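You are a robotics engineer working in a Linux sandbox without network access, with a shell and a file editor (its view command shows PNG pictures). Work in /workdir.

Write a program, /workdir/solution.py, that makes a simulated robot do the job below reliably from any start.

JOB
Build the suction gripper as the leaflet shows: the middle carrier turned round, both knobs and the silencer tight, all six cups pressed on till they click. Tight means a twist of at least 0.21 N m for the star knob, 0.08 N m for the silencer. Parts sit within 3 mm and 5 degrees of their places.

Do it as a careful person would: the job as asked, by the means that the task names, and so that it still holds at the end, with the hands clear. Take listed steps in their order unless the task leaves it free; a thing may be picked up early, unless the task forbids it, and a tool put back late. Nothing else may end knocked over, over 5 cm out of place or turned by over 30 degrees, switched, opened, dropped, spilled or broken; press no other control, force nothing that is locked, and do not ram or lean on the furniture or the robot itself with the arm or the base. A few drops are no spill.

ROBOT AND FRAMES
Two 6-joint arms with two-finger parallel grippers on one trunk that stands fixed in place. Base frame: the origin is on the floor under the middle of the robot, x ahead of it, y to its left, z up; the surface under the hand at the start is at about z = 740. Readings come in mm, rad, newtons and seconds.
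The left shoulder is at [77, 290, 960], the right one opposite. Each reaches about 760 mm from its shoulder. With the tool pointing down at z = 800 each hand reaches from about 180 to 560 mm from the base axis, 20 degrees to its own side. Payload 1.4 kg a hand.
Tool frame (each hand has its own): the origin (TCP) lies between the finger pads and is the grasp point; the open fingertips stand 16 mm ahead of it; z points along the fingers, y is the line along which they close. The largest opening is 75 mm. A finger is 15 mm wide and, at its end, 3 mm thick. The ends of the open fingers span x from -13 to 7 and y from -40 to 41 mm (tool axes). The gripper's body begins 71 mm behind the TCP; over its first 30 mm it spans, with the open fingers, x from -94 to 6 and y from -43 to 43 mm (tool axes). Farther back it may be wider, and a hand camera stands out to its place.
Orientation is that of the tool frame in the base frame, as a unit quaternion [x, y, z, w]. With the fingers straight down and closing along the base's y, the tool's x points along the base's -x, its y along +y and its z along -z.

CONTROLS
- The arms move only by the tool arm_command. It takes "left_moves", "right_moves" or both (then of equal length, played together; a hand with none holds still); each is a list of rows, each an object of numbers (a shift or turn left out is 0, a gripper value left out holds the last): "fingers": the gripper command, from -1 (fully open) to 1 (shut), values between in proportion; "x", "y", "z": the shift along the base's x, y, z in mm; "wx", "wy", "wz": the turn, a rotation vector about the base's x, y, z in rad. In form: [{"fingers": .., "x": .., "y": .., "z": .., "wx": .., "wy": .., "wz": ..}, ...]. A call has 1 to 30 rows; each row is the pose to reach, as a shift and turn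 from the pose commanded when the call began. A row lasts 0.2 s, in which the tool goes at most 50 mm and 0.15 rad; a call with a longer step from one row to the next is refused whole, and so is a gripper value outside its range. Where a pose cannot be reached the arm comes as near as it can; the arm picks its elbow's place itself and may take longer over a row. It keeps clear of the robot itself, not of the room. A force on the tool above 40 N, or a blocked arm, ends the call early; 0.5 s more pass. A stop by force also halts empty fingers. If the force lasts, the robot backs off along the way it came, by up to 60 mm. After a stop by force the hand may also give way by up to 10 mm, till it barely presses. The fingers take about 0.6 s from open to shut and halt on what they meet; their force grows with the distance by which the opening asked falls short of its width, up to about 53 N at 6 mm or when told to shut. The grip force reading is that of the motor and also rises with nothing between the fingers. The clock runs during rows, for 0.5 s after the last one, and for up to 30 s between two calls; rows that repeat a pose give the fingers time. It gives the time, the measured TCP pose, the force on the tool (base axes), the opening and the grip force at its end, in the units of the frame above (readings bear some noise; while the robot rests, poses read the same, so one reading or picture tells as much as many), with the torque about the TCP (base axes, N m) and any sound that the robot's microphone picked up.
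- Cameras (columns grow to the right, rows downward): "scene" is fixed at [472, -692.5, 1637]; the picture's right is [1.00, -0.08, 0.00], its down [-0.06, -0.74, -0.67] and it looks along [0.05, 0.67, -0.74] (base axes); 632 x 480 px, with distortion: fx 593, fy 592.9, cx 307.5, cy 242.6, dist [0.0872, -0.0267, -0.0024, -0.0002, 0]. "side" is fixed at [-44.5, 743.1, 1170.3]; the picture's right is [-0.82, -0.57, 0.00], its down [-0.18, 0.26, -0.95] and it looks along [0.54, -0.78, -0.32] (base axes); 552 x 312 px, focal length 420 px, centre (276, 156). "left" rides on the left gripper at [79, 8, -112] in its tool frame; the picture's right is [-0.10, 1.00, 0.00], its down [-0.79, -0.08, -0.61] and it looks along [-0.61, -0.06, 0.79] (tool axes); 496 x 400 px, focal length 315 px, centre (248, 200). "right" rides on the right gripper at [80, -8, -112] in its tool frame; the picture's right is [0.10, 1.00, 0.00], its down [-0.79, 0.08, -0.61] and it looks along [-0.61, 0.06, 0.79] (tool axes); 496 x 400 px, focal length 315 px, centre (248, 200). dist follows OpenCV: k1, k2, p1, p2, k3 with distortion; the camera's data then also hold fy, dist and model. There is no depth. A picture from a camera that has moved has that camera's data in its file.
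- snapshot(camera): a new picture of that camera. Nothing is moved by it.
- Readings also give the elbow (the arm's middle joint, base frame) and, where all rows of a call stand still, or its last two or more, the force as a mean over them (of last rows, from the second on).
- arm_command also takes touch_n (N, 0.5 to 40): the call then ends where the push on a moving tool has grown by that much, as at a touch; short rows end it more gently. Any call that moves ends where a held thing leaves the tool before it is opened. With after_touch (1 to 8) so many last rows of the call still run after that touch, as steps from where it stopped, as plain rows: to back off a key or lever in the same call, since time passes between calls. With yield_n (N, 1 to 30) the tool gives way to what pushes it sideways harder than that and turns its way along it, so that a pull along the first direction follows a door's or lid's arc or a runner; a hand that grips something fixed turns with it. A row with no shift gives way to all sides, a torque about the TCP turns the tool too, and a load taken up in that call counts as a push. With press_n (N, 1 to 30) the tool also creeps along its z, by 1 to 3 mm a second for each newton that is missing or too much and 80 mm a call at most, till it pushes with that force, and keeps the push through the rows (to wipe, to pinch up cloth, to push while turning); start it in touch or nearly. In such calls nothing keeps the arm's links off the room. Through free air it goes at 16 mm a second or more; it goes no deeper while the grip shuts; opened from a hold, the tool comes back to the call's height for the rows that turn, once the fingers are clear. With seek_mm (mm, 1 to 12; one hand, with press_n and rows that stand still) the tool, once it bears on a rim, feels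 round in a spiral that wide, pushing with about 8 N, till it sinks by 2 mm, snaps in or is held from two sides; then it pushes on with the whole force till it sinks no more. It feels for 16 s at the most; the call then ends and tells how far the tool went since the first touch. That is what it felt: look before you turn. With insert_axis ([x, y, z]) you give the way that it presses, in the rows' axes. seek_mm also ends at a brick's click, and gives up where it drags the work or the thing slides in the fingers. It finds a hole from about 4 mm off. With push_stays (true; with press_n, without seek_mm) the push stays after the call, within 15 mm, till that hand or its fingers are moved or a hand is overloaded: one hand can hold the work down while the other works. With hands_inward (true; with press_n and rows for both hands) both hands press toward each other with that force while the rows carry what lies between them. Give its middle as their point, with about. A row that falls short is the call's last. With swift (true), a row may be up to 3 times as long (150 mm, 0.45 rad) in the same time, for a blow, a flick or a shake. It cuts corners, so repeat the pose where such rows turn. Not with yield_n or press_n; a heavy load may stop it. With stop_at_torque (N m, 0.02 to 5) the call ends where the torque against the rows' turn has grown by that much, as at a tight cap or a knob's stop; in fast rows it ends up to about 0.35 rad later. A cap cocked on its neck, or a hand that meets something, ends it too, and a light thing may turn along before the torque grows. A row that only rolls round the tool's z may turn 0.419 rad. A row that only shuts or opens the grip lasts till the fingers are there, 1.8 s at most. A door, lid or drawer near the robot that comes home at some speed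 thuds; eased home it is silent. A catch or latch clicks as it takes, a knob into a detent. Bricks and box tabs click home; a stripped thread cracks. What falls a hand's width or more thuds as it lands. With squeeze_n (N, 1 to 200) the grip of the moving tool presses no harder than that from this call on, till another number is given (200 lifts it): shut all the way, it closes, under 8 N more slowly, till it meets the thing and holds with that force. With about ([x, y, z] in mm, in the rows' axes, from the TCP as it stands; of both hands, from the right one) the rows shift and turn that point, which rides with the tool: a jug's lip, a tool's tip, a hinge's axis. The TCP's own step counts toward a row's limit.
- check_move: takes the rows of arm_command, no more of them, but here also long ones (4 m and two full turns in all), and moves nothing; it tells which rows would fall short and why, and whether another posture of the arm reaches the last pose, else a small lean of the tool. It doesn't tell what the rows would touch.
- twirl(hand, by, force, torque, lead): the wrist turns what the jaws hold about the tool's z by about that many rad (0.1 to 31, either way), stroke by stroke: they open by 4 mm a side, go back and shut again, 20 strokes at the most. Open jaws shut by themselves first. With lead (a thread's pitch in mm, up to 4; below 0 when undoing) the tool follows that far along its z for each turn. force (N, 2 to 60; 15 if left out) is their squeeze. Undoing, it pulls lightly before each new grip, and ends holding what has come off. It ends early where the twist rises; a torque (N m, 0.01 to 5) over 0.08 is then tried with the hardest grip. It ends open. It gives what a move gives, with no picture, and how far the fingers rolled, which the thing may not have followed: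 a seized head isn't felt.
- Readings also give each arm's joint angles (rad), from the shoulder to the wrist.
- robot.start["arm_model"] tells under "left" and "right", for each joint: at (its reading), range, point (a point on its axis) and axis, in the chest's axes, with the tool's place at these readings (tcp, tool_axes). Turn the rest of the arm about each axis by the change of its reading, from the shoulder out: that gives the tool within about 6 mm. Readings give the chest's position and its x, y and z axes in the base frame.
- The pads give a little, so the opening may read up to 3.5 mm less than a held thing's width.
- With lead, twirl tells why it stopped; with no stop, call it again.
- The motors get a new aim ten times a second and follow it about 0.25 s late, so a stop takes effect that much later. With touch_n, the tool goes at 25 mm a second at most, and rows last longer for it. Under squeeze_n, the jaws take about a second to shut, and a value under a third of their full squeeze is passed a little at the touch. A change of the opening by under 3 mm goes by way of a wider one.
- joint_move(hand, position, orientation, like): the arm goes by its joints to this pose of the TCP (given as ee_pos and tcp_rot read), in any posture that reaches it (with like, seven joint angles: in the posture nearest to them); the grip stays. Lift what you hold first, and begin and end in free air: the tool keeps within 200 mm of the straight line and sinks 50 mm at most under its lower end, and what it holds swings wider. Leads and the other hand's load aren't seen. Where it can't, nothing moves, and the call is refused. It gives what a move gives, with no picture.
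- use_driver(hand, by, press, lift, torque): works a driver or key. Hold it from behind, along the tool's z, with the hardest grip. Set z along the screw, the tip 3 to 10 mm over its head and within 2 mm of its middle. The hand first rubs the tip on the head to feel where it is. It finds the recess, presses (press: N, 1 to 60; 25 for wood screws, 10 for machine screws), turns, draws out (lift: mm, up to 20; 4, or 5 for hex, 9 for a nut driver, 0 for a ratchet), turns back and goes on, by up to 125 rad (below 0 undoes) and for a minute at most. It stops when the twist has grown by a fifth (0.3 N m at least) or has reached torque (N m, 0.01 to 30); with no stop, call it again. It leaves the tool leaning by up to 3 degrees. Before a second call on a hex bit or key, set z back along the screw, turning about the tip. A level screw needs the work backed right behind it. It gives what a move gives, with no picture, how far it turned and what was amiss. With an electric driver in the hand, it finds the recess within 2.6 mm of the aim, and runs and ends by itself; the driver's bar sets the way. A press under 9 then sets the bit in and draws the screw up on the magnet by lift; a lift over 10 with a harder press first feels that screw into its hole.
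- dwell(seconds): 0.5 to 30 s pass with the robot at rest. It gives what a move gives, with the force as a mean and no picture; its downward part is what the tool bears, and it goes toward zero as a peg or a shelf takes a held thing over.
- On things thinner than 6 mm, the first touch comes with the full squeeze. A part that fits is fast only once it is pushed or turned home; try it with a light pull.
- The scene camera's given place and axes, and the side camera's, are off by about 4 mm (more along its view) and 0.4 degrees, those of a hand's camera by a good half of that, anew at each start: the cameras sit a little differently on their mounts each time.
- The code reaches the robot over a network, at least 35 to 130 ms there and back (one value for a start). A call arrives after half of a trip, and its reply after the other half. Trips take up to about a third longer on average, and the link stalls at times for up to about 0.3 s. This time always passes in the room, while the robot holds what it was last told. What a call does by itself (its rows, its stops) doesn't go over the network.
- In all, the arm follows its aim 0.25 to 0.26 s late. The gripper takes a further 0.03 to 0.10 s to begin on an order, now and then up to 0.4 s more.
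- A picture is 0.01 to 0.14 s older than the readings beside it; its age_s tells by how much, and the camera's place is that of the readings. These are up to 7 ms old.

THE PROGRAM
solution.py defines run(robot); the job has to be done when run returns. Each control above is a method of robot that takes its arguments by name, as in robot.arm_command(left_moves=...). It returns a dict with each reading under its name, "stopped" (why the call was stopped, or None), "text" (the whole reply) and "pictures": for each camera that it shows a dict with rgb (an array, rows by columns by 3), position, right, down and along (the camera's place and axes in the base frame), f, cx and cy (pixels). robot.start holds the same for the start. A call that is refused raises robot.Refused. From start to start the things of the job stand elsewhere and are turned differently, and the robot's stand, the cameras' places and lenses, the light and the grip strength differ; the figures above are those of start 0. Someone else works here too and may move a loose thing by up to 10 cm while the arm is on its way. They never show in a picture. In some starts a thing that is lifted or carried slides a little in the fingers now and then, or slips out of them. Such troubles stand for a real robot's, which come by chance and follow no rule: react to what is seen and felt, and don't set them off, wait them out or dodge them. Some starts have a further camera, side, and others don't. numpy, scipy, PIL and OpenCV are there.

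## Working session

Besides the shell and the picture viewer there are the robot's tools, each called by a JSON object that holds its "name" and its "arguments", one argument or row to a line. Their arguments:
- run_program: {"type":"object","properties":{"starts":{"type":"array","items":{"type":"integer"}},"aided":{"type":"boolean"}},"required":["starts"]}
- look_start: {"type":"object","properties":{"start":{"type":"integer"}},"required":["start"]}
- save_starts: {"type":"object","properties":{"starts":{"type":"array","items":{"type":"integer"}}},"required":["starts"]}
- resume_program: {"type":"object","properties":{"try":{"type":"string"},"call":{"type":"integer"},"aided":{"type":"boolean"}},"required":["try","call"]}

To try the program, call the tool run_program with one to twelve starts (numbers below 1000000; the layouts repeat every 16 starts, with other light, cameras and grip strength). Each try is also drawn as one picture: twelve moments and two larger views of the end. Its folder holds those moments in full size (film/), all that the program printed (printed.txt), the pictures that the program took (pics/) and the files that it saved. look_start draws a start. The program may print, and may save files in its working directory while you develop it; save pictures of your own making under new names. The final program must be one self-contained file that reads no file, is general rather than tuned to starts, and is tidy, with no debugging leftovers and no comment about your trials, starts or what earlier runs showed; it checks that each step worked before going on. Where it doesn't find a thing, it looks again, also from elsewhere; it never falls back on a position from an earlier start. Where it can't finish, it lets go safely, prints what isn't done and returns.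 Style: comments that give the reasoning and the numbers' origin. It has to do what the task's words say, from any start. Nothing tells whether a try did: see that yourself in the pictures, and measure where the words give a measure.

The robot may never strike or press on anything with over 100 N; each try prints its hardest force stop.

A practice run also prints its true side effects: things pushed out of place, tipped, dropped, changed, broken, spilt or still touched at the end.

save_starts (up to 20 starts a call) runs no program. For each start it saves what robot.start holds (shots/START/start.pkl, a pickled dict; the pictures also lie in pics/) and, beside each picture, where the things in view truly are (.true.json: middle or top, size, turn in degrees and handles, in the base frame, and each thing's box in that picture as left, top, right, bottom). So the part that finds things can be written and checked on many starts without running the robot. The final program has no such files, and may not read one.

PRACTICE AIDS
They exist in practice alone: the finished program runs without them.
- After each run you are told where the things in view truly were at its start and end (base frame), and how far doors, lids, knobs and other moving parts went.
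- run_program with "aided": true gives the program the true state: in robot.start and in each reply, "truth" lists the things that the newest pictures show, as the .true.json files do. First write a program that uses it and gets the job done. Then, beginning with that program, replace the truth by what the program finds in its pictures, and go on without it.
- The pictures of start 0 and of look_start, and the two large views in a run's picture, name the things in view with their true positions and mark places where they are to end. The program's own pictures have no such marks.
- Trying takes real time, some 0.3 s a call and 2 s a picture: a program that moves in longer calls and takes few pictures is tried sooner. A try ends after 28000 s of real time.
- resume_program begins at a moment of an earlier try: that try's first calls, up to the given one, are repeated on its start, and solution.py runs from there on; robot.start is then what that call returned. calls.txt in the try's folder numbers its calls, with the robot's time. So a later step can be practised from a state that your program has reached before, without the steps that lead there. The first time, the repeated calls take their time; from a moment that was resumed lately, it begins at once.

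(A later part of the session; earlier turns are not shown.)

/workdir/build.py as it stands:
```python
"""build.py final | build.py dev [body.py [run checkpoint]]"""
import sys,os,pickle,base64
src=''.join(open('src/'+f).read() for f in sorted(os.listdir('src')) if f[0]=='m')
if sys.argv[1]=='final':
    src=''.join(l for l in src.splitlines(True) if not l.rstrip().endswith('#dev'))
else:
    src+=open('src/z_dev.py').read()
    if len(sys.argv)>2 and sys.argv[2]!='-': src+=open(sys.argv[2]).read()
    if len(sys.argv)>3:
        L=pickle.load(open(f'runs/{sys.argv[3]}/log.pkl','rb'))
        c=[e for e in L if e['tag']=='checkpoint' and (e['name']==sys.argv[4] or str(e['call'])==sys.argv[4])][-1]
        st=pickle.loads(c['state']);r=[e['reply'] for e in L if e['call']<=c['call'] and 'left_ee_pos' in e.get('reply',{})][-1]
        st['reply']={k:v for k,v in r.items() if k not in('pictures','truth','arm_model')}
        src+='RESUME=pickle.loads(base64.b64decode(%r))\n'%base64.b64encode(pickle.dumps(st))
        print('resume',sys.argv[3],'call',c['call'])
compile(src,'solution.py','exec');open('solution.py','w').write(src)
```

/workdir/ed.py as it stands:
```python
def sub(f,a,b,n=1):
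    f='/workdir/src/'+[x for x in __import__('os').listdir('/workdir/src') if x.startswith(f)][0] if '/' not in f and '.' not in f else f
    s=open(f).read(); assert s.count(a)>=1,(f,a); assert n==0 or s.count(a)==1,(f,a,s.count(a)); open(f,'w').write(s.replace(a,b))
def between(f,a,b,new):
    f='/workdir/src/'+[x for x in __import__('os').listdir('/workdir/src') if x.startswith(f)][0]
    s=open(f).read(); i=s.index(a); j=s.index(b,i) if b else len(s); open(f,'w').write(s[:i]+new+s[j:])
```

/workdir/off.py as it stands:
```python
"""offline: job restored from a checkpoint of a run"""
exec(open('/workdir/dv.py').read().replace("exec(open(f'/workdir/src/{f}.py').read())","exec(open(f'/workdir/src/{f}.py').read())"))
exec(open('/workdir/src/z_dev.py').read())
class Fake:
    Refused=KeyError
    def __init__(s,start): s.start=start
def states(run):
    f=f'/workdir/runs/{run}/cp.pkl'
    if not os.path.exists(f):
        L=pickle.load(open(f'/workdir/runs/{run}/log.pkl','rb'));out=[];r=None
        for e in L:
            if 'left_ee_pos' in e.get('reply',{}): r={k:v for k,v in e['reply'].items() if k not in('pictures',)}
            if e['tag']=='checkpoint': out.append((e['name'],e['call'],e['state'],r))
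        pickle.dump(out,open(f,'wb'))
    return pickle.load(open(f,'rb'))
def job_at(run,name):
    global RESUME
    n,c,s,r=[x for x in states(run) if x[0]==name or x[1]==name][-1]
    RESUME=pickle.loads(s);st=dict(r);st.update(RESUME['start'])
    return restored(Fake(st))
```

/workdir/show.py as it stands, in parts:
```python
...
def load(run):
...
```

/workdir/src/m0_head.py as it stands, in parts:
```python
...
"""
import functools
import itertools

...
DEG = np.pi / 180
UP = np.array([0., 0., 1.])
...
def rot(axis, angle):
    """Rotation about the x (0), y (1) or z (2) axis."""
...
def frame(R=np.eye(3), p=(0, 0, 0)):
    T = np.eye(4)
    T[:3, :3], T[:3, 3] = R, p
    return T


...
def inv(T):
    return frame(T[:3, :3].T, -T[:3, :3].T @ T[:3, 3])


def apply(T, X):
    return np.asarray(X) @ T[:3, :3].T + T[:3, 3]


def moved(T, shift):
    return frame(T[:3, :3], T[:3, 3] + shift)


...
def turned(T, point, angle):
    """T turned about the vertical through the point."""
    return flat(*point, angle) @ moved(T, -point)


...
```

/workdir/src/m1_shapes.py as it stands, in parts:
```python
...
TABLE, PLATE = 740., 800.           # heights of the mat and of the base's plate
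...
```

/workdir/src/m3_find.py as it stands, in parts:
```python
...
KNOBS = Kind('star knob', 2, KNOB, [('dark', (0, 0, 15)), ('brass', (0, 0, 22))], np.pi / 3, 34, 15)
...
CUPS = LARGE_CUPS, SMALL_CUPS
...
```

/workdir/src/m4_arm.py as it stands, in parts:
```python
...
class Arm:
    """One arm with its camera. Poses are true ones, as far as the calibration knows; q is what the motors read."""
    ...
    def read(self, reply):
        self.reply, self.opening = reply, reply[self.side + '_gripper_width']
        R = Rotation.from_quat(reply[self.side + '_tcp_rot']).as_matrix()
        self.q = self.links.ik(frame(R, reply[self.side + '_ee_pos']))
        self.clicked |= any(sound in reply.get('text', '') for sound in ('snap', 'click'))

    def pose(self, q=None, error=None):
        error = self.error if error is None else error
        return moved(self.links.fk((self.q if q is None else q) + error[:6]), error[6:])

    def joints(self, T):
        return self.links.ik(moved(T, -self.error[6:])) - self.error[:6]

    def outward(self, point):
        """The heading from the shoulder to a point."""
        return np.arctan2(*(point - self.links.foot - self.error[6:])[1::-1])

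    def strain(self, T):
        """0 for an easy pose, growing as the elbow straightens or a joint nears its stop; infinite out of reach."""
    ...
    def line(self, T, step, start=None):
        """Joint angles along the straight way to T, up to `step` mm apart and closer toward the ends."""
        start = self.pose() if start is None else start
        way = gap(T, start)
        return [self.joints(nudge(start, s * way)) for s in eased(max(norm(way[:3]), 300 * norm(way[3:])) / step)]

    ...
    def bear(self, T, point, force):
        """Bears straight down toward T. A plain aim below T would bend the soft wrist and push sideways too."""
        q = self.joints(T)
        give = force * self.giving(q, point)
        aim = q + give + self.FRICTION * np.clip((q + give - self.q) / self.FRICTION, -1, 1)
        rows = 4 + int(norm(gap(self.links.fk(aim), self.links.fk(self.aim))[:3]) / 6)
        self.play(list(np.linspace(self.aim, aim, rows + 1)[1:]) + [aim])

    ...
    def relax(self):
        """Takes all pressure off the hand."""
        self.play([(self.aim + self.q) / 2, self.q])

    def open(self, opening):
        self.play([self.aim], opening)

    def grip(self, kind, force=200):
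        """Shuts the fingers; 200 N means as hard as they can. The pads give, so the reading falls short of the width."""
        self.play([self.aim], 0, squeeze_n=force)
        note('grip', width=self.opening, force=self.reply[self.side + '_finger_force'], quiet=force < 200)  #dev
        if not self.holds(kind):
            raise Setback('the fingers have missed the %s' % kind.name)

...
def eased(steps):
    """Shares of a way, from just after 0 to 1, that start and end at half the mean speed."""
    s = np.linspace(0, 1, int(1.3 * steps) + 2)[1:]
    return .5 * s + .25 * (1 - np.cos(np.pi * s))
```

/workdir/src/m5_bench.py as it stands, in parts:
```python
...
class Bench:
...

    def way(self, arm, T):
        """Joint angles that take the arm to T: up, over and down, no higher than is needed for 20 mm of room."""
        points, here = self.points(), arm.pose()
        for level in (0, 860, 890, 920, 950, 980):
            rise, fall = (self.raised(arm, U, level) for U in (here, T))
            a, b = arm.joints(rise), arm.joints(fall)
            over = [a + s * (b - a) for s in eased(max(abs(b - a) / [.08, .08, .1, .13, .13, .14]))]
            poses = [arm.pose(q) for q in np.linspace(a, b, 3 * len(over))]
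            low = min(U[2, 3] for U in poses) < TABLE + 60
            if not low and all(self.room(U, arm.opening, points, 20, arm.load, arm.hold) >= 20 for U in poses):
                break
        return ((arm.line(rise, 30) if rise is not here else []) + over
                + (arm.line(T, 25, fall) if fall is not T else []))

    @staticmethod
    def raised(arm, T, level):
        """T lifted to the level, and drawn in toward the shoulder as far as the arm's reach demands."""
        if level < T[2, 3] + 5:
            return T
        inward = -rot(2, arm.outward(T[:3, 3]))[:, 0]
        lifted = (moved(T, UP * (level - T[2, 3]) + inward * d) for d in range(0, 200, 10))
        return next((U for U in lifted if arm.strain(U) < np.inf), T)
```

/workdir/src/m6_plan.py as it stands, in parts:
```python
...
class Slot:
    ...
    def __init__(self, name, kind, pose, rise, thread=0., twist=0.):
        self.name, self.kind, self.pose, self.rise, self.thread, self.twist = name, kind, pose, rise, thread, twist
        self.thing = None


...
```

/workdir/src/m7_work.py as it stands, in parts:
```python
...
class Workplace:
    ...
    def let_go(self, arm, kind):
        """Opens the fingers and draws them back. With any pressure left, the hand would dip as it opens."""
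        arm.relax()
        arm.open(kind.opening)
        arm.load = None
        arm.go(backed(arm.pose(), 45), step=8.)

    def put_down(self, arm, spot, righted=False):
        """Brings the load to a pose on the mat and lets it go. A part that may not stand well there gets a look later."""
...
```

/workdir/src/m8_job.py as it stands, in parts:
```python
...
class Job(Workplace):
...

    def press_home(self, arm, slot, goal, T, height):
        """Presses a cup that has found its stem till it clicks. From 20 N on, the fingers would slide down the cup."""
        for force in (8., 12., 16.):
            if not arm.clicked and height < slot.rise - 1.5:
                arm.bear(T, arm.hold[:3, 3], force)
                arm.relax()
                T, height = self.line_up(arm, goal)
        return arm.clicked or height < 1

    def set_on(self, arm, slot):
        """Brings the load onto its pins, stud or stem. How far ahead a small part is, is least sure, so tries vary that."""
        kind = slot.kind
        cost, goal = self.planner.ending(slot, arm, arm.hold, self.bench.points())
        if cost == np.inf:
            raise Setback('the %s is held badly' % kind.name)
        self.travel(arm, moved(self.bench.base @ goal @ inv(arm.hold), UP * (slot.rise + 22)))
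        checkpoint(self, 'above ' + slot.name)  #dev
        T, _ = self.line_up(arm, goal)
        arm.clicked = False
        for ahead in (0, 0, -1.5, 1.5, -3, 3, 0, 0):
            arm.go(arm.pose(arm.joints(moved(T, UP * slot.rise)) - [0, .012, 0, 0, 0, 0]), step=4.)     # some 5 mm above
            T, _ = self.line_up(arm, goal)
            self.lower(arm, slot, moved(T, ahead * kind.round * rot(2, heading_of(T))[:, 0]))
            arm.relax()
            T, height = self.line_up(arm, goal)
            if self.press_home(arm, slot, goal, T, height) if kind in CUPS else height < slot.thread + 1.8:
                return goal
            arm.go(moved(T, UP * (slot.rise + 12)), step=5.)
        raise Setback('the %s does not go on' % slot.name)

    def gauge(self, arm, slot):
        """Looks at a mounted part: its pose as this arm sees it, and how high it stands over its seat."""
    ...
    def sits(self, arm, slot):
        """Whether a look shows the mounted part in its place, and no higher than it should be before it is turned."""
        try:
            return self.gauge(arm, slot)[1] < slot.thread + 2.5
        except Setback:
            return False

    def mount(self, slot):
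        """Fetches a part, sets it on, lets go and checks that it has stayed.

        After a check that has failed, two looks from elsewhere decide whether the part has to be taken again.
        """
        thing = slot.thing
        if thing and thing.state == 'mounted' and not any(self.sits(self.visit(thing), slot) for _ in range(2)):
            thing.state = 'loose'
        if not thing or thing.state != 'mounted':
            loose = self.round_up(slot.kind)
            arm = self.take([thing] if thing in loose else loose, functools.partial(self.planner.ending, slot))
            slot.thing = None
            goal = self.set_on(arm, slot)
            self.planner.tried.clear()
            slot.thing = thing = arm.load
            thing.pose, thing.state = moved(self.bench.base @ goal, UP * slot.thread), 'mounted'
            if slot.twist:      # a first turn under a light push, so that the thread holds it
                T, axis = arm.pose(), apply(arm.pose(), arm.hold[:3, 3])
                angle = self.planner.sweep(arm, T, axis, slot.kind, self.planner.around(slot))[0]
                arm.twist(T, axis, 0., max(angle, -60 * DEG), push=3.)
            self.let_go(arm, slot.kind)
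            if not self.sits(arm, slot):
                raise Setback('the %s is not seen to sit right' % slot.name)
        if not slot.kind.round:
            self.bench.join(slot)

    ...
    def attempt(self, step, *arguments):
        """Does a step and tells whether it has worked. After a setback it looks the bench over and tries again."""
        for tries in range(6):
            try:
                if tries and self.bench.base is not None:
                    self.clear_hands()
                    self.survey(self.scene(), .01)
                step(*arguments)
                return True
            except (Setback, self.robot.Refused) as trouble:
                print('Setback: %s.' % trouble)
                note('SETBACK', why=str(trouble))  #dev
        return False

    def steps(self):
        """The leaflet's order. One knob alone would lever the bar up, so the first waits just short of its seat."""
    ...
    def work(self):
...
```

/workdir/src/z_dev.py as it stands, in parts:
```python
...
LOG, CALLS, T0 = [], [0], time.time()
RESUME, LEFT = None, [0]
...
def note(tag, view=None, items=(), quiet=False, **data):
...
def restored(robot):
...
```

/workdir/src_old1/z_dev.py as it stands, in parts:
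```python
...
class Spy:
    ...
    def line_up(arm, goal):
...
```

```bash
cd /workdir && cat > /tmp/e.py <<'E'
from ed import *
between('m8_job','    def press_home(','    def set_on(','''    def press_home(self, arm, slot, goal, T, height):
        """Presses a cup that has found its stem till it clicks. From 20 N on, the fingers would slide down the cup.

        A cup that is held askew goes down without a click; let go for a moment, it straightens up on its stem.
        """
        for force, grip_anew in ((8., False), (12., False), (12., True), (16., True)):
            if arm.clicked or height > slot.rise - 1.5:
                break
            if grip_anew and height < 2:
                arm.open(slot.kind.opening)
                arm.grip(slot.kind)
                T, height = self.line_up(arm, goal)
            arm.bear(T, arm.hold[:3, 3], force)
            arm.relax()
            T, height = self.line_up(arm, goal)
        return arm.clicked or height < 2

''')
sub('m8_job','''        """Whether a look shows the mounted part in its place, and no higher than it should be before it is turned."""
        try:
            return self.gauge(arm, slot)[1] < slot.thread + 2.5
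''','''        """Whether a look shows the mounted part in its place, and no higher than it should be before it is turned.

        A cup that has not clicked stands 1.3 mm high, which matters only where no click was heard.
        """
        try:
            return self.gauge(arm, slot)[1] < (.8 if slot.kind in CUPS and not slot.clicked else slot.thread + 2.5)
''')
sub('m8_job','''            self.let_go(arm, slot.kind)
            if not self.sits(arm, slot):
''','''            self.let_go(arm, slot.kind)
            slot.clicked = arm.clicked
            if not self.sits(arm, slot):
''')
sub('m6_plan','''        self.thing = None
''','''        self.thing, self.clicked = None, False
''')
sub('m8_job','''                arm.load = None
                arm.relax()
''','''                arm.load = None
                with contextlib.suppress(Setback):      # a slip that has come between two calls stops the next one
                    arm.relax()
''')
sub('m0_head','import functools\n','import contextlib\nimport functools\n')
between('m5_bench','    def way(self, arm, T):',None,'''    def way(self, arm, T):
        """Joint angles that take the arm to T: up, over and down, no higher than is needed for 20 mm of room."""
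        points, here, ways = self.points(), arm.pose(), []
        for level in (0, 860, 890, 920, 950, 980):
            rise, fall = (self.raised(arm, U, level) for U in (here, T))
            a, b = arm.joints(rise), arm.joints(fall)
            over = [a + s * (b - a) for s in eased(max(abs(b - a) / [.08, .08, .1, .13, .13, .14]))]
            poses = [arm.pose(q) for q in np.linspace(a, b, 3 * len(over))]
            room = min(20, min(U[2, 3] for U in poses) - TABLE - 40)
            for U in poses:
                room = self.room(U, arm.opening, points, room, arm.load, arm.hold)
            ways.append((room, (arm.line(rise, 30) if rise is not here else []) + over
                         + (arm.line(T, 25, fall) if fall is not T else [])))
            if room >= 20:
                break
        note('way', rooms=[w[0] for w in ways], quiet=room >= 20)  #dev
        return max(ways, key=lambda way: way[0])[1]

    @staticmethod
    def raised(arm, T, level):
        """T lifted as near to the level as the arm gets it, and drawn in or pushed out as far as the reach demands."""
        inward = -rot(2, arm.outward(T[:3, 3]))[:, 0]
        lifted = (moved(T, UP * rise + inward * d)
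                  for rise in np.arange(level - T[2, 3], 5, -15) for d in sorted(range(-50, 200, 10), key=abs))
        return next((U for U in lifted if arm.strain(U) < np.inf), T)
''')
E
PYTHONPATH=. python3 /tmp/e.py; cat > g8.py <<'E'
from off import *
import time
job=job_at('025_start209','fit the left knob');arm=job.arms[1];b=job.bench
L=pickle.load(open('runs/025_start209/log.pkl','rb'))
loose=[t for t in b.loose(KNOBS)][0];loose.state='held'
q0=[x for x in L if x['tag']=='play' and x['call']==324][0]['q'];arm.q=q0;arm.opening=35
e=[x for x in L if x['tag']=='in hand' and x['call']==325][0];arm.load=loose;arm.hold=inv(e['cover'][0][1])@e['items'][0][1]
T=arm.pose(np.array([.82,1.12,.92,-1.48,-.25,.56]))
t=time.time();p=b.way(arm,T);print(time.time()-t,LOG[-1]);pts=b.points()
for q in p[::2]: U=arm.pose(q);print(U[:3,3].round(),'%.0f'%b.room(U,35,pts,60,arm.load,arm.hold),q.round(2))
E
python3 g8.py; sed -n 60,94p src/z_dev.py; cat bone.py
```

```text
1.0854907035827637 {'tag': 'way', 'call': 314, 'rooms': [np.float64(-47.22105171809392), np.float64(-6.039082867062232), np.float64(-2.9449367967888644), np.float64(19.960011638042495), 20]}
[568. -54. 782.] -3 [ 0.2  1.2  0.6 -2.1  0.6 -1.4]
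[564. -57. 830.] 7 [ 0.2  1.1  0.7 -2.1  0.6 -1.4]
[558. -60. 887.] 29 [ 0.2  1.   0.6 -1.9  0.6 -1.4]
[553. -62. 935.] 53 [ 0.2  1.   0.5 -1.7  0.6 -1.3]
[537. -57. 945.] 57 [ 0.2  1.   0.5 -1.7  0.5 -1.3]
[496. -48. 933.] 53 [ 0.3  0.9  0.6 -1.6  0.5 -1.1]
[441. -45. 921.] 55 [ 0.4  0.8  0.7 -1.6  0.4 -0.9]
[379. -56. 912.] 60 [ 0.5  0.8  0.9 -1.6  0.3 -0.6]
[319. -81. 909.] 60 [ 0.6  0.7  1.1 -1.5  0.2 -0.4]
[ 271. -116.  912.] 60 [ 0.7  0.6  1.3 -1.5  0.1 -0.1]
[ 239. -152.  920.] 60 [ 0.8  0.5  1.4 -1.5 -0.1  0.1]
[ 220. -182.  928.] 60 [ 0.9  0.4  1.6 -1.4 -0.1  0.3]
[ 211. -202.  935.] 60 [ 0.9  0.3  1.6 -1.4 -0.2  0.5]
[ 227. -190.  916.] 60 [ 0.9  0.4  1.6 -1.5 -0.2  0.5]
[ 251. -173.  888.] 60 [ 0.9  0.6  1.5 -1.5 -0.2  0.5]
[ 279. -153.  855.] 60 [ 0.8  0.8  1.3 -1.5 -0.2  0.5]
[ 305. -133.  824.] 60 [ 0.8  0.9  1.2 -1.5 -0.2  0.6]
[ 325. -118.  800.] 46 [ 0.8  1.1  1.  -1.5 -0.2  0.6]
def restored(robot):
    job = Job(robot)
    job.bench.base = RESUME['base']; job.bench.leaflet = RESUME.get('leaflet'); th = job.bench.things; CALLS[0] = RESUME['call']
    for k, d in RESUME['things']:
        th.append(Thing((KINDS + FALLEN)[k], None)); vars(th[-1]).update(d)
    job.bench.pegs = RESUME.get('pegs', [t.pose[:2, 3] for t in th if t.kind in CUPS and t.state == 'loose' and t.pose[2, 3] > 746])
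    job.bench.upset = {KINDS[k] for k in RESUME.get('upset', [])}
    for s, i in zip(job.slots, RESUME['slots']): s.thing = None if i is None else th[i]
    for s in job.slots:
        if s.thing and s.thing.state == 'joined': job.bench.join(s)
    for a, (d, i) in zip(job.arms, RESUME['arms']):
        vars(a).update(d); a.load = None if i is None else th[i]
    return job
_run = globals().get('run')
def run(robot):
    if RESUME and 'left_ee_pos' not in robot.start: robot.start.update(RESUME['reply'])
    try: body(Spy(robot))
    except Exception: LINES.append(traceback.format_exc()); print(LINES[-1][-900:])
    finally:
        pickle.dump(LOG, open('log.pkl', 'wb')); open('lines.txt', 'w').write('\n'.join(LINES) + '\n')
        print('calls', CALLS[0], 'real %.0f s' % (time.time() - T0))
def body(robot):
    if not RESUME: return _run(robot)
    job = restored(robot); steps = list(job.steps())[-RESUME['left']:]
    job.steps = lambda: steps
    job.work()
def tru(arm, name, near=None):
    ts = [t for t in arm.reply.get('truth', []) if t['name'] == name]
    near = arm.pose()[:3, 3] if near is None else near
    t = min(ts, key=lambda t: norm(near - t['centre']), default=None)
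    return t and '%s yaw %d tilt %d' % (t['centre'], t['yaw'], t['tilt'])
def feel(arm, tag, name):
    r, s = arm.reply, arm.side
    note(tag, t=r['clock'], p=arm.pose()[:3, 3], head=heading_of(arm.pose()) / DEG, lag=(arm.aim - arm.q) * 1e3, F=r[s + '_ft_force'], M=str(r[s + '_ft_torque']), w=arm.opening, true=tru(arm, name))
TRUE_BASE = flat(500, 30, 800)
def body(robot):
    job = restored(robot); steps = list(job.steps())[-RESUME['left']:][:1]
    job.steps = lambda: steps
    job.work()
```

```bash
cd /workdir && cat > bA.py <<'E'
def body(robot):
    # blind to the sideways tilt, so that the cup goes down askew and has to be gripped anew
    job = restored(robot); steps = list(job.steps())[-RESUME['left']:][:1]
    job.steps = lambda: steps
    old = job.in_hand
    def blind(*a, **k):
        global CUPS
        keep, CUPS = CUPS, ()
        try: return old(*a, **k)
        finally: CUPS = keep
    job.in_hand = blind
    job.work()
E
python3 build.py dev bA.py 025_start217 "fit the left small cup"
```

```text
resume 025_start217 call 895
```

{"name": "resume_program", "arguments": {
  "try": "025_start217",
  "call": 895,
  "aided": true
}}

```text
start 217: the program ran to its end; ended at 2007 s after 52 calls; force stops 2, the hardest at 40 N; side effects: none; picture: runs/026_start217/film.png
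truly, at the start (base frame, mm): cup carrier middle [359.0, 170.0, 766.0], turned -35.0 degrees; cup carrier middle [419.0, 284.0, 766.0], turned -1.0 degrees; cup carrier middle [521.0, 210.0, 766.0], turned 26.0 degrees; clamp bar middle [666.0, 213.0, 746.0], turned -78.0 degrees; large suction cup middle [498.0, -164.0, 762.0], turned -120.0 degrees; small suction cup middle [457.0, -140.0, 759.0], turned -120.0 degrees; large suction cup middle [475.0, -203.0, 762.0], turned -120.0 degrees; small suction cup middle [434.0, -179.0, 759.0], turned -120.0 degrees; large suction cup middle [453.0, -242.0, 762.0], turned -120.0 degrees; small suction cup middle [411.0, -218.0, 759.0], turned -120.0 degrees; star knob middle [583.0, -87.0, 751.0], turned -75.0 degrees; star knob middle [586.0, -219.0, 751.0], turned -57.0 degrees; silencer middle [611.0, -164.0, 762.0], turned -125.0 degrees; peg board middle [455.0, -191.0, 748.0], turned -120.0 degrees
truly, at the end (base frame, mm): cup carrier middle [500.0, 80.0, 826.0], turned 1.0 degrees; cup carrier middle [500.0, -21.0, 826.0], turned -1.0 degrees; cup carrier middle [500.0, 30.0, 826.0], turned 180.0 degrees; clamp bar middle [500.0, 30.0, 822.0], turned -90.0 degrees; large suction cup middle [475.0, -165.0, 763.0], turned -50.0 degrees; small suction cup middle [539.0, 81.0, 854.0], turned -122.0 degrees; large suction cup middle [476.0, -203.0, 762.0], turned -121.0 degrees; small suction cup middle [434.0, -179.0, 759.0], turned -121.0 degrees; large suction cup middle [453.0, -242.0, 762.0], turned -121.0 degrees; small suction cup middle [411.0, -218.0, 759.0], turned -121.0 degrees; star knob middle [660.0, -76.0, 751.0], turned -91.0 degrees; star knob middle [526.0, -198.0, 755.0], turned -80.0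 degrees; silencer middle [611.0, -164.0, 762.0], turned -125.0 degrees; peg board middle [455.0, -191.0, 748.0], turned -121.0 degrees
Setback: the small suction cup is not where it was.
The suction gripper is built.
calls 947 real 841 s
```

```bash
cd /workdir && cat > bB.py <<'E'
def body(robot):
    job = Job(robot); S = list(job.steps())
    keep = [s for s in S if s[0].startswith(('find', 'calib', 'look')) or s[0] in ('fit the right carrier', 'fit the left carrier', 'fit the left large cup', 'fit the right large cup', 'fit the left small cup', 'fit the right small cup')]
    job.steps = lambda: keep
    line_up, press_home, set_on, st = job.line_up, job.press_home, job.set_on, dict(tilt=False, done=set())
    def tilted(arm, goal):
        T, h = line_up(arm, goal)
        if st['tilt']:
            foot = apply(T, arm.hold[:3, 3]); R = Rotation.from_rotvec(T[:3, 1] * 10 * DEG).as_matrix()
            T = frame(R, foot - R @ foot) @ T
        return T, h
    def set_on2(arm, slot):
        st['tilt'] = slot.kind in CUPS and slot.name not in st['done']; st['done'].add(slot.name); st['slot'] = slot
        grip = Arm.grip
        def regrip(*a, **k): st['tilt'] = False; note('REGRIP'); return grip(arm, *a, **k)
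        arm.grip = regrip
        try: return set_on(arm, slot)
        finally: del arm.grip; st['tilt'] = False
    def press2(arm, slot, goal, T, height):
        if st['tilt'] and 'right' in slot.name and height < 2.5: note('SKIP PRESS'); return True
        return press_home(arm, slot, goal, T, height)
    job.line_up, job.set_on, job.press_home = tilted, set_on2, press2
    job.work()
E
python3 build.py dev bB.py
```

```text
(no output)
```

{"name": "run_program", "arguments": {
  "starts": [220,221,222,223],
  "aided": true
}}

```text
start 220: the program ran to its end; ended at 93 s after 36 calls; force stops 0; side effects: grip carrier is still touched; picture: runs/027_start220/film.png
truly, at the start (base frame, mm): cup carrier middle [372.0, 85.0, 766.0], turned 15.0 degrees; cup carrier middle [515.0, 249.0, 766.0], turned -31.0 degrees; cup carrier middle [409.0, 351.0, 766.0], turned 21.0 degrees; clamp bar middle [619.0, 300.0, 746.0], turned -90.0 degrees; large suction cup middle [473.0, -133.0, 762.0], turned -82.0 degrees; small suction cup middle [426.0, -140.0, 759.0], turned -82.0 degrees; large suction cup middle [480.0, -178.0, 762.0], turned -82.0 degrees; small suction cup middle [433.0, -185.0, 759.0], turned -82.0 degrees; large suction cup middle [487.0, -222.0, 762.0], turned -82.0 degrees; small suction cup middle [439.0, -229.0, 759.0], turned -82.0 degrees; star knob middle [548.0, -168.0, 751.0], turned -80.0 degrees; star knob middle [632.0, -82.0, 751.0], turned -104.0 degrees; silencer middle [640.0, -255.0, 762.0], turned -75.0 degrees; peg board middle [456.0, -181.0, 748.0], turned -82.0 degrees
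truly, at the end (base frame, mm): cup carrier middle [495.0, -20.0, 843.0], turned 0.0 degrees; cup carrier middle [515.0, 249.0, 766.0], turned -31.0 degrees; cup carrier middle [409.0, 351.0, 766.0], turned 21.0 degrees; clamp bar middle [619.0, 300.0, 746.0], turned -90.0 degrees; large suction cup middle [473.0, -133.0, 762.0], turned -82.0 degrees; small suction cup middle [426.0, -140.0, 759.0], turned -82.0 degrees; large suction cup middle [480.0, -178.0, 762.0], turned -82.0 degrees; small suction cup middle [433.0, -185.0, 759.0], turned -82.0 degrees; large suction cup middle [487.0, -222.0, 762.0], turned -82.0 degrees; small suction cup middle [439.0, -229.0, 759.0], turned -82.0 degrees; star knob middle [548.0, -168.0, 751.0], turned -80.0 degrees; star knob middle [632.0, -82.0, 751.0], turned -104.0 degrees; silencer middle [640.0, -255.0, 762.0], turned -75.0 degrees; peg board middle [456.0, -181.0, 748.0], turned -82.0 degrees; gripper leaflet middle [852.0, -37.0, 873.0], turned -85.0 degrees
 "solution.py", line 1999, in body
    job.work()
    ~~~~~~~~^^
  File "solution.py", line 1874, in work
    if not self.attempt(*steps[0][1:]):
           ~~~~~~~~~~~~^^^^^^^^^^^^^^^
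  File "solution.py", line 1848, in attempt
    step(*arguments)
    ~~~~^^^^^^^^^^^^
  File "solution.py", line 1746, in mount
    goal = self.set_on(arm, slot)
  File "solution.py", line 1993, in set_on2
    try: return set_on(arm, slot)
                ~~~~~~^^^^^^^^^^^
  File "solution.py", line 1694, in set_on
    checkpoint(self, 'above ' + slot.name)  #dev
    ~~~~~~~~~~^^^^^^^^^^^^^^^^^^^^^^^^^^^^
  File "solution.py", line 1940, in checkpoint
    LOG.append(dict(tag='checkpoint', name=tag, call=CALLS[0], state=pickle.dumps(state)))
                                                                     ~~~~~~~~~~~~^^^^^^^
AttributeError: Can't get local object 'body.<locals>.set_on2.<locals>.regrip'

calls 36 real 93 s

start 221: the program ran to its end; ended at 97 s after 35 calls; force stops 0; side effects: grip carrier is still touched; picture: runs/027_start221/film.png
truly, at the start (base frame, mm): cup carrier middle [468.0, 225.0, 766.0], turned -10.0 degrees; cup carrier middle [440.0, 285.0, 766.0], turned -13.0 degrees; cup carrier middle [424.0, 369.0, 766.0], turned 11.0 degrees; clamp bar middle [606.0, 174.0, 746.0], turned -57.0 degrees; large suction cup middle [441.0, -114.0, 762.0], turned -53.0 degrees; small suction cup middle [402.0, -142.0, 759.0], turned -53.0 degrees; large suction cup middle [468.0, -150.0, 762.0], turned -53.0 degrees; small suction cup middle [429.0, -179.0, 759.0], turned -53.0 degrees; large suction cup middle [495.0, -186.0, 762.0], turned -53.0 degrees; small suction cup middle [456.0, -215.0, 759.0], turned -53.0 degrees; star knob middle [610.0, -39.0, 751.0], turned -121.0 degrees; star knob middle [630.0, -183.0, 751.0], turned -58.0 degrees; silencer middle [603.0, -276.0, 762.0], turned -90.0 degrees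; peg board middle [448.0, -164.0, 748.0], turned -53.0 degrees
truly, at the end (base frame, mm): cup carrier middle [468.0, 225.0, 766.0], turned -10.0 degrees; cup carrier middle [496.0, -17.0, 844.0], turned 0.0 degrees; cup carrier middle [424.0, 369.0, 766.0], turned 11.0 degrees; clamp bar middle [606.0, 174.0, 746.0], turned -57.0 degrees; large suction cup middle [441.0, -114.0, 762.0], turned -53.0 degrees; small suction cup middle [402.0, -142.0, 759.0], turned -53.0 degrees; large suction cup middle [468.0, -150.0, 762.0], turned -53.0 degrees; small suction cup middle [429.0, -179.0, 759.0], turned -53.0 degrees; large suction cup middle [495.0, -186.0, 762.0], turned -53.0 degrees; small suction cup middle [456.0, -215.0, 759.0], turned -53.0 degrees; star knob middle [610.0, -39.0, 751.0], turned -121.0 degrees; star knob middle [630.0, -183.0, 751.0], turned -58.0 degrees; silencer middle [603.0, -276.0, 762.0], turned -90.0 degrees; peg board middle [448.0, -164.0, 748.0], turned -53.0 degrees; gripper leaflet middle [806.0, 53.0, 873.0], turned -84.0 degrees
 "solution.py", line 1999, in body
    job.work()
    ~~~~~~~~^^
  File "solution.py", line 1874, in work
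    if not self.attempt(*steps[0][1:]):
           ~~~~~~~~~~~~^^^^^^^^^^^^^^^
  File "solution.py", line 1848, in attempt
    step(*arguments)
    ~~~~^^^^^^^^^^^^
  File "solution.py", line 1746, in mount
    goal = self.set_on(arm, slot)
  File "solution.py", line 1993, in set_on2
    try: return set_on(arm, slot)
                ~~~~~~^^^^^^^^^^^
  File "solution.py", line 1694, in set_on
    checkpoint(self, 'above ' + slot.name)  #dev
    ~~~~~~~~~~^^^^^^^^^^^^^^^^^^^^^^^^^^^^
  File "solution.py", line 1940, in checkpoint
    LOG.append(dict(tag='checkpoint', name=tag, call=CALLS[0], state=pickle.dumps(state)))
                                                                     ~~~~~~~~~~~~^^^^^^^
AttributeError: Can't get local object 'body.<locals>.set_on2.<locals>.regrip'

calls 35 real 101 s

start 222: the program ran to its end; ended at 128 s after 45 calls; force stops 0; side effects: grip carrier is still touched; picture: runs/027_start222/film.png
truly, at the start (base frame, mm): cup carrier middle [447.0, 166.0, 766.0], turned 38.0 degrees; cup carrier middle [510.0, 275.0, 766.0], turned 28.0 degrees; cup carrier middle [442.0, 375.0, 766.0], turned 24.0 degrees; clamp bar middle [603.0, 265.0, 746.0], turned -90.0 degrees; large suction cup middle [421.0, -133.0, 762.0], turned -113.0 degrees; small suction cup middle [377.0, -115.0, 759.0], turned -113.0 degrees; large suction cup middle [404.0, -175.0, 762.0], turned -113.0 degrees; small suction cup middle [360.0, -156.0, 759.0], turned -113.0 degrees; large suction cup middle [387.0, -216.0, 762.0], turned -113.0 degrees; small suction cup middle [343.0, -198.0, 759.0], turned -113.0 degrees; star knob middle [568.0, -137.0, 751.0], turned -86.0 degrees; star knob middle [639.0, -184.0, 751.0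], turned -75.0 degrees; silencer middle [646.0, -285.0, 762.0], turned -72.0 degrees; peg board middle [382.0, -165.0, 748.0], turned -113.0 degrees
truly, at the end (base frame, mm): cup carrier middle [447.0, 166.0, 766.0], turned 38.0 degrees; cup carrier middle [497.0, -18.0, 849.0], turned 0.0 degrees; cup carrier middle [442.0, 375.0, 766.0], turned 24.0 degrees; clamp bar middle [603.0, 265.0, 746.0], turned -90.0 degrees; large suction cup middle [421.0, -133.0, 762.0], turned -113.0 degrees; small suction cup middle [377.0, -115.0, 759.0], turned -113.0 degrees; large suction cup middle [404.0, -175.0, 762.0], turned -113.0 degrees; small suction cup middle [360.0, -156.0, 759.0], turned -113.0 degrees; large suction cup middle [387.0, -216.0, 762.0], turned -113.0 degrees; small suction cup middle [343.0, -198.0, 759.0], turned -113.0 degrees; star knob middle [568.0, -137.0, 751.0], turned -86.0 degrees; star knob middle [639.0, -184.0, 751.0], turned -75.0 degrees; silencer middle [646.0, -285.0, 762.0], turned -72.0 degrees; peg board middle [382.0, -165.0, 748.0], turned -113.0 degrees; gripper leaflet middle [842.0, 159.0, 873.0], turned -109.0 degrees
 "solution.py", line 1999, in body
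    job.work()
    ~~~~~~~~^^
  File "solution.py", line 1874, in work
    if not self.attempt(*steps[0][1:]):
           ~~~~~~~~~~~~^^^^^^^^^^^^^^^
  File "solution.py", line 1848, in attempt
    step(*arguments)
    ~~~~^^^^^^^^^^^^
  File "solution.py", line 1746, in mount
    goal = self.set_on(arm, slot)
  File "solution.py", line 1993, in set_on2
    try: return set_on(arm, slot)
                ~~~~~~^^^^^^^^^^^
  File "solution.py", line 1694, in set_on
    checkpoint(self, 'above ' + slot.name)  #dev
    ~~~~~~~~~~^^^^^^^^^^^^^^^^^^^^^^^^^^^^
  File "solution.py", line 1940, in checkpoint
    LOG.append(dict(tag='checkpoint', name=tag, call=CALLS[0], state=pickle.dumps(state)))
                                                                     ~~~~~~~~~~~~^^^^^^^
AttributeError: Can't get local object 'body.<locals>.set_on2.<locals>.regrip'

calls 45 real 130 s

start 223: the program ran to its end; ended at 140 s after 45 calls; force stops 0; side effects: grip carrier is still touched; picture: runs/027_start223/film.png
truly, at the start (base frame, mm): cup carrier middle [508.0, 160.0, 766.0], turned -2.0 degrees; cup carrier middle [415.0, 237.0, 766.0], turned -41.0 degrees; cup carrier middle [414.0, 331.0, 766.0], turned -14.0 degrees; clamp bar middle [533.0, 305.0, 746.0], turned -108.0 degrees; large suction cup middle [442.0, -131.0, 762.0], turned -121.0 degrees; small suction cup middle [401.0, -106.0, 759.0], turned -121.0 degrees; large suction cup middle [418.0, -170.0, 762.0], turned -121.0 degrees; small suction cup middle [377.0, -144.0, 759.0], turned -121.0 degrees; large suction cup middle [395.0, -208.0, 762.0], turned -121.0 degrees; small suction cup middle [354.0, -183.0, 759.0], turned -121.0 degrees; star knob middle [544.0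, -101.0, 751.0], turned -70.0 degrees; star knob middle [581.0, -236.0, 751.0], turned -99.0 degrees; silencer middle [482.0, -320.0, 762.0], turned -88.0 degrees; peg board middle [398.0, -157.0, 748.0], turned -121.0 degrees
truly, at the end (base frame, mm): cup carrier middle [508.0, 160.0, 766.0], turned -2.0 degrees; cup carrier middle [498.0, -18.0, 848.0], turned 0.0 degrees; cup carrier middle [414.0, 331.0, 766.0], turned -14.0 degrees; clamp bar middle [533.0, 305.0, 746.0], turned -108.0 degrees; large suction cup middle [442.0, -131.0, 762.0], turned -121.0 degrees; small suction cup middle [401.0, -106.0, 759.0], turned -121.0 degrees; large suction cup middle [418.0, -170.0, 762.0], turned -121.0 degrees; small suction cup middle [377.0, -144.0, 759.0], turned -121.0 degrees; large suction cup middle [395.0, -208.0, 762.0], turned -121.0 degrees; small suction cup middle [354.0, -183.0, 759.0], turned -121.0 degrees; star knob middle [544.0, -101.0, 751.0], turned -70.0 degrees; star knob middle [581.0, -236.0, 751.0], turned -99.0 degrees; silencer middle [482.0, -320.0, 762.0], turned -88.0 degrees; peg board middle [398.0, -157.0, 748.0], turned -121.0 degrees; gripper leaflet middle [796.0, -77.0, 873.0], turned -101.0 degrees
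 "solution.py", line 1999, in body
    job.work()
    ~~~~~~~~^^
  File "solution.py", line 1874, in work
    if not self.attempt(*steps[0][1:]):
           ~~~~~~~~~~~~^^^^^^^^^^^^^^^
  File "solution.py", line 1848, in attempt
    step(*arguments)
    ~~~~^^^^^^^^^^^^
  File "solution.py", line 1746, in mount
    goal = self.set_on(arm, slot)
  File "solution.py", line 1993, in set_on2
    try: return set_on(arm, slot)
                ~~~~~~^^^^^^^^^^^
  File "solution.py", line 1694, in set_on
    checkpoint(self, 'above ' + slot.name)  #dev
    ~~~~~~~~~~^^^^^^^^^^^^^^^^^^^^^^^^^^^^
  File "solution.py", line 1940, in checkpoint
    LOG.append(dict(tag='checkpoint', name=tag, call=CALLS[0], state=pickle.dumps(state)))
                                                                     ~~~~~~~~~~~~^^^^^^^
AttributeError: Can't get local object 'body.<locals>.set_on2.<locals>.regrip'

calls 45 real 141 s
```

```bash
cd /workdir && python3 - <<'E'
s=open('bB.py').read()
s=s.replace("""        def regrip(*a, **k): st['tilt'] = False; note('REGRIP'); return grip(arm, *a, **k)
        arm.grip = regrip""","""        def regrip(*a, **k): st['tilt'] = False; note('REGRIP'); return grip(*a, **k)
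        Arm.grip = regrip""").replace("del arm.grip;","Arm.grip = grip;")
open('bB.py','w').write(s)
E
cat > /tmp/e.py <<'E'
from ed import *
sub('m8_job','''            except (Setback, self.robot.Refused) as trouble:
                print('Setback: %s.' % trouble)
                note('SETBACK', why=str(trouble))  #dev
''','''            except Exception as trouble:        # a refused call or a fit that breaks down is a setback like any other
                print('Setback: %s.' % trouble)
                note('SETBACK', why=str(trouble) if isinstance(trouble, Setback) else 'CRASH ' + traceback.format_exc())  #dev
''')
E
PYTHONPATH=. python3 /tmp/e.py; python3 build.py dev bB.py
```

```text
(no output)
```

{"name": "run_program", "arguments": {
  "starts": [220,221,222,223],
  "aided": true
}}

```text
start 220: the program ran to its end; ended at 610 s after 289 calls; force stops 2, the hardest at 40 N; side effects: none; picture: runs/028_start220/film.png
truly, at the start (base frame, mm): cup carrier middle [372.0, 85.0, 766.0], turned 15.0 degrees; cup carrier middle [515.0, 249.0, 766.0], turned -31.0 degrees; cup carrier middle [409.0, 351.0, 766.0], turned 21.0 degrees; clamp bar middle [619.0, 300.0, 746.0], turned -90.0 degrees; large suction cup middle [473.0, -133.0, 762.0], turned -82.0 degrees; small suction cup middle [426.0, -140.0, 759.0], turned -82.0 degrees; large suction cup middle [480.0, -178.0, 762.0], turned -82.0 degrees; small suction cup middle [433.0, -185.0, 759.0], turned -82.0 degrees; large suction cup middle [487.0, -222.0, 762.0], turned -82.0 degrees; small suction cup middle [439.0, -229.0, 759.0], turned -82.0 degrees; star knob middle [548.0, -168.0, 751.0], turned -80.0 degrees; star knob middle [632.0, -82.0, 751.0], turned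 -104.0 degrees; silencer middle [640.0, -255.0, 762.0], turned -75.0 degrees; peg board middle [456.0, -181.0, 748.0], turned -82.0 degrees
truly, at the end (base frame, mm): cup carrier middle [500.0, -21.0, 826.0], turned 1.0 degrees; cup carrier middle [515.0, 249.0, 766.0], turned -31.0 degrees; cup carrier middle [500.0, 81.0, 826.0], turned 0.0 degrees; clamp bar middle [619.0, 300.0, 746.0], turned -90.0 degrees; large suction cup middle [474.0, -132.0, 762.0], turned -81.0 degrees; small suction cup middle [539.0, 80.0, 854.0], turned -23.0 degrees; large suction cup middle [461.0, -21.0, 839.0], turned -137.0 degrees; small suction cup middle [539.0, -20.0, 854.0], turned -123.0 degrees; large suction cup middle [461.0, 81.0, 838.0], turned 147.0 degrees; small suction cup middle [440.0, -229.0, 759.0], turned -81.0 degrees; star knob middle [548.0, -168.0, 751.0], turned -80.0 degrees; star knob middle [632.0, -82.0, 751.0], turned -104.0 degrees; silencer middle [640.0, -255.0, 762.0], turned -75.0 degrees; peg board middle [457.0, -180.0, 748.0], turned -81.0 degrees
Setback: the right arm was stopped: stopped in row 4 (right hand): the force on the tool passed its limit at 40 N (the readings are from after the stop); the commanded pose is now the measured one.
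Setback: the right arm was stopped: stopped in row 27 (right hand): the force on the tool passed its limit at 40 N (the readings are from after the stop); the commanded pose is now the measured one.
The suction gripper is built.
calls 289 real 684 s

start 221: the program ran to its end; ended at 634 s after 271 calls; force stops 0; side effects: none; picture: runs/028_start221/film.png
truly, at the start (base frame, mm): cup carrier middle [468.0, 225.0, 766.0], turned -10.0 degrees; cup carrier middle [440.0, 285.0, 766.0], turned -13.0 degrees; cup carrier middle [424.0, 369.0, 766.0], turned 11.0 degrees; clamp bar middle [606.0, 174.0, 746.0], turned -57.0 degrees; large suction cup middle [441.0, -114.0, 762.0], turned -53.0 degrees; small suction cup middle [402.0, -142.0, 759.0], turned -53.0 degrees; large suction cup middle [468.0, -150.0, 762.0], turned -53.0 degrees; small suction cup middle [429.0, -179.0, 759.0], turned -53.0 degrees; large suction cup middle [495.0, -186.0, 762.0], turned -53.0 degrees; small suction cup middle [456.0, -215.0, 759.0], turned -53.0 degrees; star knob middle [610.0, -39.0, 751.0], turned -121.0 degrees; star knob middle [630.0, -183.0, 751.0], turned -58.0 degrees; silencer middle [603.0, -276.0, 762.0], turned -90.0 degrees; peg board middle [448.0, -164.0, 748.0], turned -53.0 degrees
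truly, at the end (base frame, mm): cup carrier middle [468.0, 225.0, 766.0], turned -10.0 degrees; cup carrier middle [500.0, -21.0, 826.0], turned 0.0 degrees; cup carrier middle [500.0, 81.0, 826.0], turned 0.0 degrees; clamp bar middle [606.0, 174.0, 746.0], turned -57.0 degrees; large suction cup middle [461.0, 81.0, 838.0], turned -52.0 degrees; small suction cup middle [539.0, 80.0, 854.0], turned -19.0 degrees; large suction cup middle [467.0, -150.0, 762.0], turned -53.0 degrees; small suction cup middle [429.0, -179.0, 759.0], turned -53.0 degrees; large suction cup middle [461.0, -21.0, 839.0], turned 0.0 degrees; small suction cup middle [539.0, -21.0, 854.0], turned -34.0 degrees; star knob middle [610.0, -39.0, 751.0], turned -121.0 degrees; star knob middle [630.0, -183.0, 751.0], turned -58.0 degrees; silencer middle [603.0, -276.0, 762.0], turned -90.0 degrees; peg board middle [448.0, -165.0, 748.0], turned -53.0 degrees
Setback: the left large cup is not seen to sit right.
Setback: the right small cup is not seen to sit right.
The suction gripper is built.
calls 271 real 698 s

start 222: the program ran to its end; ended at 596 s after 192 calls; force stops 1, the hardest at 40 N; side effects: none; picture: runs/028_start222/film.png
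truly, at the start (base frame, mm): cup carrier middle [447.0, 166.0, 766.0], turned 38.0 degrees; cup carrier middle [510.0, 275.0, 766.0], turned 28.0 degrees; cup carrier middle [442.0, 375.0, 766.0], turned 24.0 degrees; clamp bar middle [603.0, 265.0, 746.0], turned -90.0 degrees; large suction cup middle [421.0, -133.0, 762.0], turned -113.0 degrees; small suction cup middle [377.0, -115.0, 759.0], turned -113.0 degrees; large suction cup middle [404.0, -175.0, 762.0], turned -113.0 degrees; small suction cup middle [360.0, -156.0, 759.0], turned -113.0 degrees; large suction cup middle [387.0, -216.0, 762.0], turned -113.0 degrees; small suction cup middle [343.0, -198.0, 759.0], turned -113.0 degrees; star knob middle [568.0, -137.0, 751.0], turned -86.0 degrees; star knob middle [639.0, -184.0, 751.0], turned -75.0 degrees; silencer middle [646.0, -285.0, 762.0], turned -72.0 degrees; peg board middle [382.0, -165.0, 748.0], turned -113.0 degrees
truly, at the end (base frame, mm): cup carrier middle [332.0, 120.0, 766.0], turned -123.0 degrees; cup carrier middle [504.0, 92.0, 826.0], turned -32.0 degrees; cup carrier middle [500.0, -21.0, 826.0], turned 0.0 degrees; clamp bar middle [603.0, 265.0, 746.0], turned -90.0 degrees; large suction cup middle [433.0, 65.0, 752.0], turned 26.0 degrees; small suction cup middle [378.0, -114.0, 759.0], turned -113.0 degrees; large suction cup middle [405.0, -174.0, 762.0], turned -113.0 degrees; small suction cup middle [361.0, -156.0, 759.0], turned -113.0 degrees; large suction cup middle [388.0, -216.0, 762.0], turned -113.0 degrees; small suction cup middle [343.0, -197.0, 759.0], turned -113.0 degrees; star knob middle [568.0, -137.0, 751.0], turned -86.0 degrees; star knob middle [639.0, -184.0, 751.0], turned -75.0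 degrees; silencer middle [646.0, -285.0, 762.0], turned -72.0 degrees; peg board middle [383.0, -165.0, 748.0], turned -113.0 degrees
Setback: the right arm was stopped: stopped in row 2 (right hand): the force on the tool passed its limit at 40 N (the readings are from after the stop); the commanded pose is now the measured one.
Setback: the fingers have missed the large suction cup.
Setback: no large suction cup is within reach.
Setback: no large suction cup is within reach.
Setback: no large suction cup is within reach.
Setback: no large suction cup is within reach.
Not done: fit the left large cup, fit the right large cup, fit the left small cup, fit the right small cup.
calls 192 real 807 s

start 223: the program ran to its end; ended at 1234 s after 477 calls; force stops 0; side effects: none; picture: runs/028_start223/film.png
truly, at the start (base frame, mm): cup carrier middle [508.0, 160.0, 766.0], turned -2.0 degrees; cup carrier middle [415.0, 237.0, 766.0], turned -41.0 degrees; cup carrier middle [414.0, 331.0, 766.0], turned -14.0 degrees; clamp bar middle [533.0, 305.0, 746.0], turned -108.0 degrees; large suction cup middle [442.0, -131.0, 762.0], turned -121.0 degrees; small suction cup middle [401.0, -106.0, 759.0], turned -121.0 degrees; large suction cup middle [418.0, -170.0, 762.0], turned -121.0 degrees; small suction cup middle [377.0, -144.0, 759.0], turned -121.0 degrees; large suction cup middle [395.0, -208.0, 762.0], turned -121.0 degrees; small suction cup middle [354.0, -183.0, 759.0], turned -121.0 degrees; star knob middle [544.0, -101.0, 751.0], turned -70.0 degrees; star knob middle [581.0, -236.0, 751.0], turned -99.0 degrees; silencer middle [482.0, -320.0, 762.0], turned -88.0 degrees; peg board middle [398.0, -157.0, 748.0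], turned -121.0 degrees
truly, at the end (base frame, mm): cup carrier middle [508.0, 160.0, 766.0], turned -2.0 degrees; cup carrier middle [500.0, -21.0, 826.0], turned 0.0 degrees; cup carrier middle [528.0, 33.0, 813.0], turned 6.0 degrees; clamp bar middle [533.0, 305.0, 746.0], turned -108.0 degrees; large suction cup middle [441.0, -129.0, 762.0], turned -122.0 degrees; small suction cup middle [513.0, 91.0, 809.0], turned -23.0 degrees; large suction cup middle [461.0, -20.0, 839.0], turned -135.0 degrees; small suction cup middle [533.0, 116.0, 810.0], turned 97.0 degrees; large suction cup middle [491.0, 17.0, 813.0], turned -170.0 degrees; small suction cup middle [353.0, -180.0, 759.0], turned -122.0 degrees; star knob middle [544.0, -101.0, 751.0], turned -70.0 degrees; star knob middle [581.0, -236.0, 751.0], turned -99.0 degrees; silencer middle [482.0, -320.0, 762.0], turned -88.0 degrees; peg board middle [397.0, -155.0, 748.0], turned -122.0 degrees
Setback: the right large cup is not seen to sit right.
Setback: Number of samples, -12, must be non-negative..
Setback: the left small cup is not seen to sit right.
Setback: the small suction cup is not where it was.
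Setback: the left small cup is not seen to sit right.
Setback: the small suction cup is not where it was.
Setback: the small suction cup is not where it was.
Not done: fit the left small cup, fit the right small cup.
calls 477 real 1283 s
```

```bash
cd /workdir && grep -n -B12 -A3 "SETBACK" runs/028_start220/lines.txt | grep -v " base (" | cut -c1-175 | sed 's/  */ /g'; grep -A14 CRASH runs/028_start223/lines.txt | tail -8; grep -h " way " runs/028_*/lines.txt | cut -c1-120
```

```text
112-110 sight (0.94 94 0.84) gap=[ 0.8 0.3 0.1 0. 0.1 -0.3]
113-112 taking miss=[ 1.1 0.8 -0. 0.2 -0.1 0.3]
114-113 grip width=25.70 force=55.50
115-115 in hand (0.89 68 0.78) (0.88 68 0.77) slid=False gap=[ 0.1 0.2 0.8 0. -0. 0. ]
116-116 == above left large cup (261 s, clock 232)
117-117 in hand (0.93 70 0.74) (0.93 71 0.74) slid=False gap=[ 0.1 0.1 -0. 0.1 0.1 -0.1]
119-117 off off=[ 0.1 -1.6 26.3 -0.2 0.4 0. ] height=25.94
120-119 in hand (0.83 63 0.79) (0.86 67 0.82) slid=False gap=[ 0.4 0.5 -0.5 -0.3 0. 0.2]
122-119 off off=[-14.9 -13.8 -0.5 -7.6 7.4 -0. ] height=-9.13
123-121 >> stopped in row 4 (right hand): the force on the tool passed its limit at 40 N (the readings are from after the stop); the commanded pose is now the measured one |
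124:121 SETBACK why=the right arm was stopped: stopped in row 4 (right hand): the force on the tool passed its limit at 40 N (the readings are from after the stop); the comma
125-125 in hand (0.92 71 0.75) (0.92 71 0.75) slid=False gap=[-0.3 -0.5 0.2 0.2 0.4 -0.1]
126-126 down miss=[ 1.7 0.8 1.8 0.7 -0.4 -0. ]
127-131 survey clamp bar (0.00 0 0.71) 
--
230-233 plan direct=0.06 take=[1. 0.] final=0.06
231-233 plan side=right at=[ 430.2 -185.7] lean=25.00 tilt=0.00 along=0 spot=False
232-236 sight (0.97 56 0.91) gap=[-4.2 0.9 -0.8 -0. -0. -3.4]
233-238 sight (0.96 71 0.88) gap=[ 0.7 0.4 -0.1 -0. -0.1 4.8]
234-239 taking miss=[0.9 0.7 0. 0.1 0.1 0. ]
235-240 grip width=17.20 force=56.00
236-242 in hand (0.94 46 0.62) (0.96 46 0.60) slid=False gap=[-0.4 -0.2 -0. -0.1 -0.2 -0. ]
237-243 == above right small cup (570 s, clock 504)
238-244 in hand (0.94 46 0.88) (1.00 46 0.94) slid=False gap=[ 0.8 0.5 -0.5 0.1 0.1 -0. ]
240-244 off off=[ 1.2 -2.6 26.6 0.5 -0.2 0. ] height=26.33
241-245 >> stopped in row 27 (right hand): the force on the tool passed its limit at 40 N (the readings are from after the stop); the commanded pose is now the measured one 
242:245 SETBACK why=the right arm was stopped: stopped in row 27 (right hand): the force on the tool passed its limit at 40 N (the readings are from after the stop); the comm
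243-249 in hand (0.96 46 0.81) (0.94 45 0.79) slid=False gap=[-0.1 0. 0.1 -0.1 0.1 0. ]
244-250 down miss=[-2.4 -1.7 0. -0.3 0.5 0.2]
245-255 survey clamp bar (0.00 0 0.71) 
    try: return set_on(arm, slot)
                ~~~~~~^^^^^^^^^^^
  File "solution.py", line 1700, in set_on
    self.lower(arm, slot, moved(T, ahead * kind.round * rot(2, heading_of(T))[:, 0]))
    ~~~~~~~~~~^^^^^^^^^^^^^^^^^^^^^^^^^^^^^^^^^^^^^^^^^^^^^^^^^^^^^^^^^^^^^^^^^^^^^^^
  File "solution.py", line 1662, in lower
    arm.dip(touching, foot, 6. if slot.kind.round else 8.)
    ~~~~~~~^^^^^^^^^^^^^^^^^^^^^^^^^^^^^^^^^^^^^^^^^^^^^^^
```

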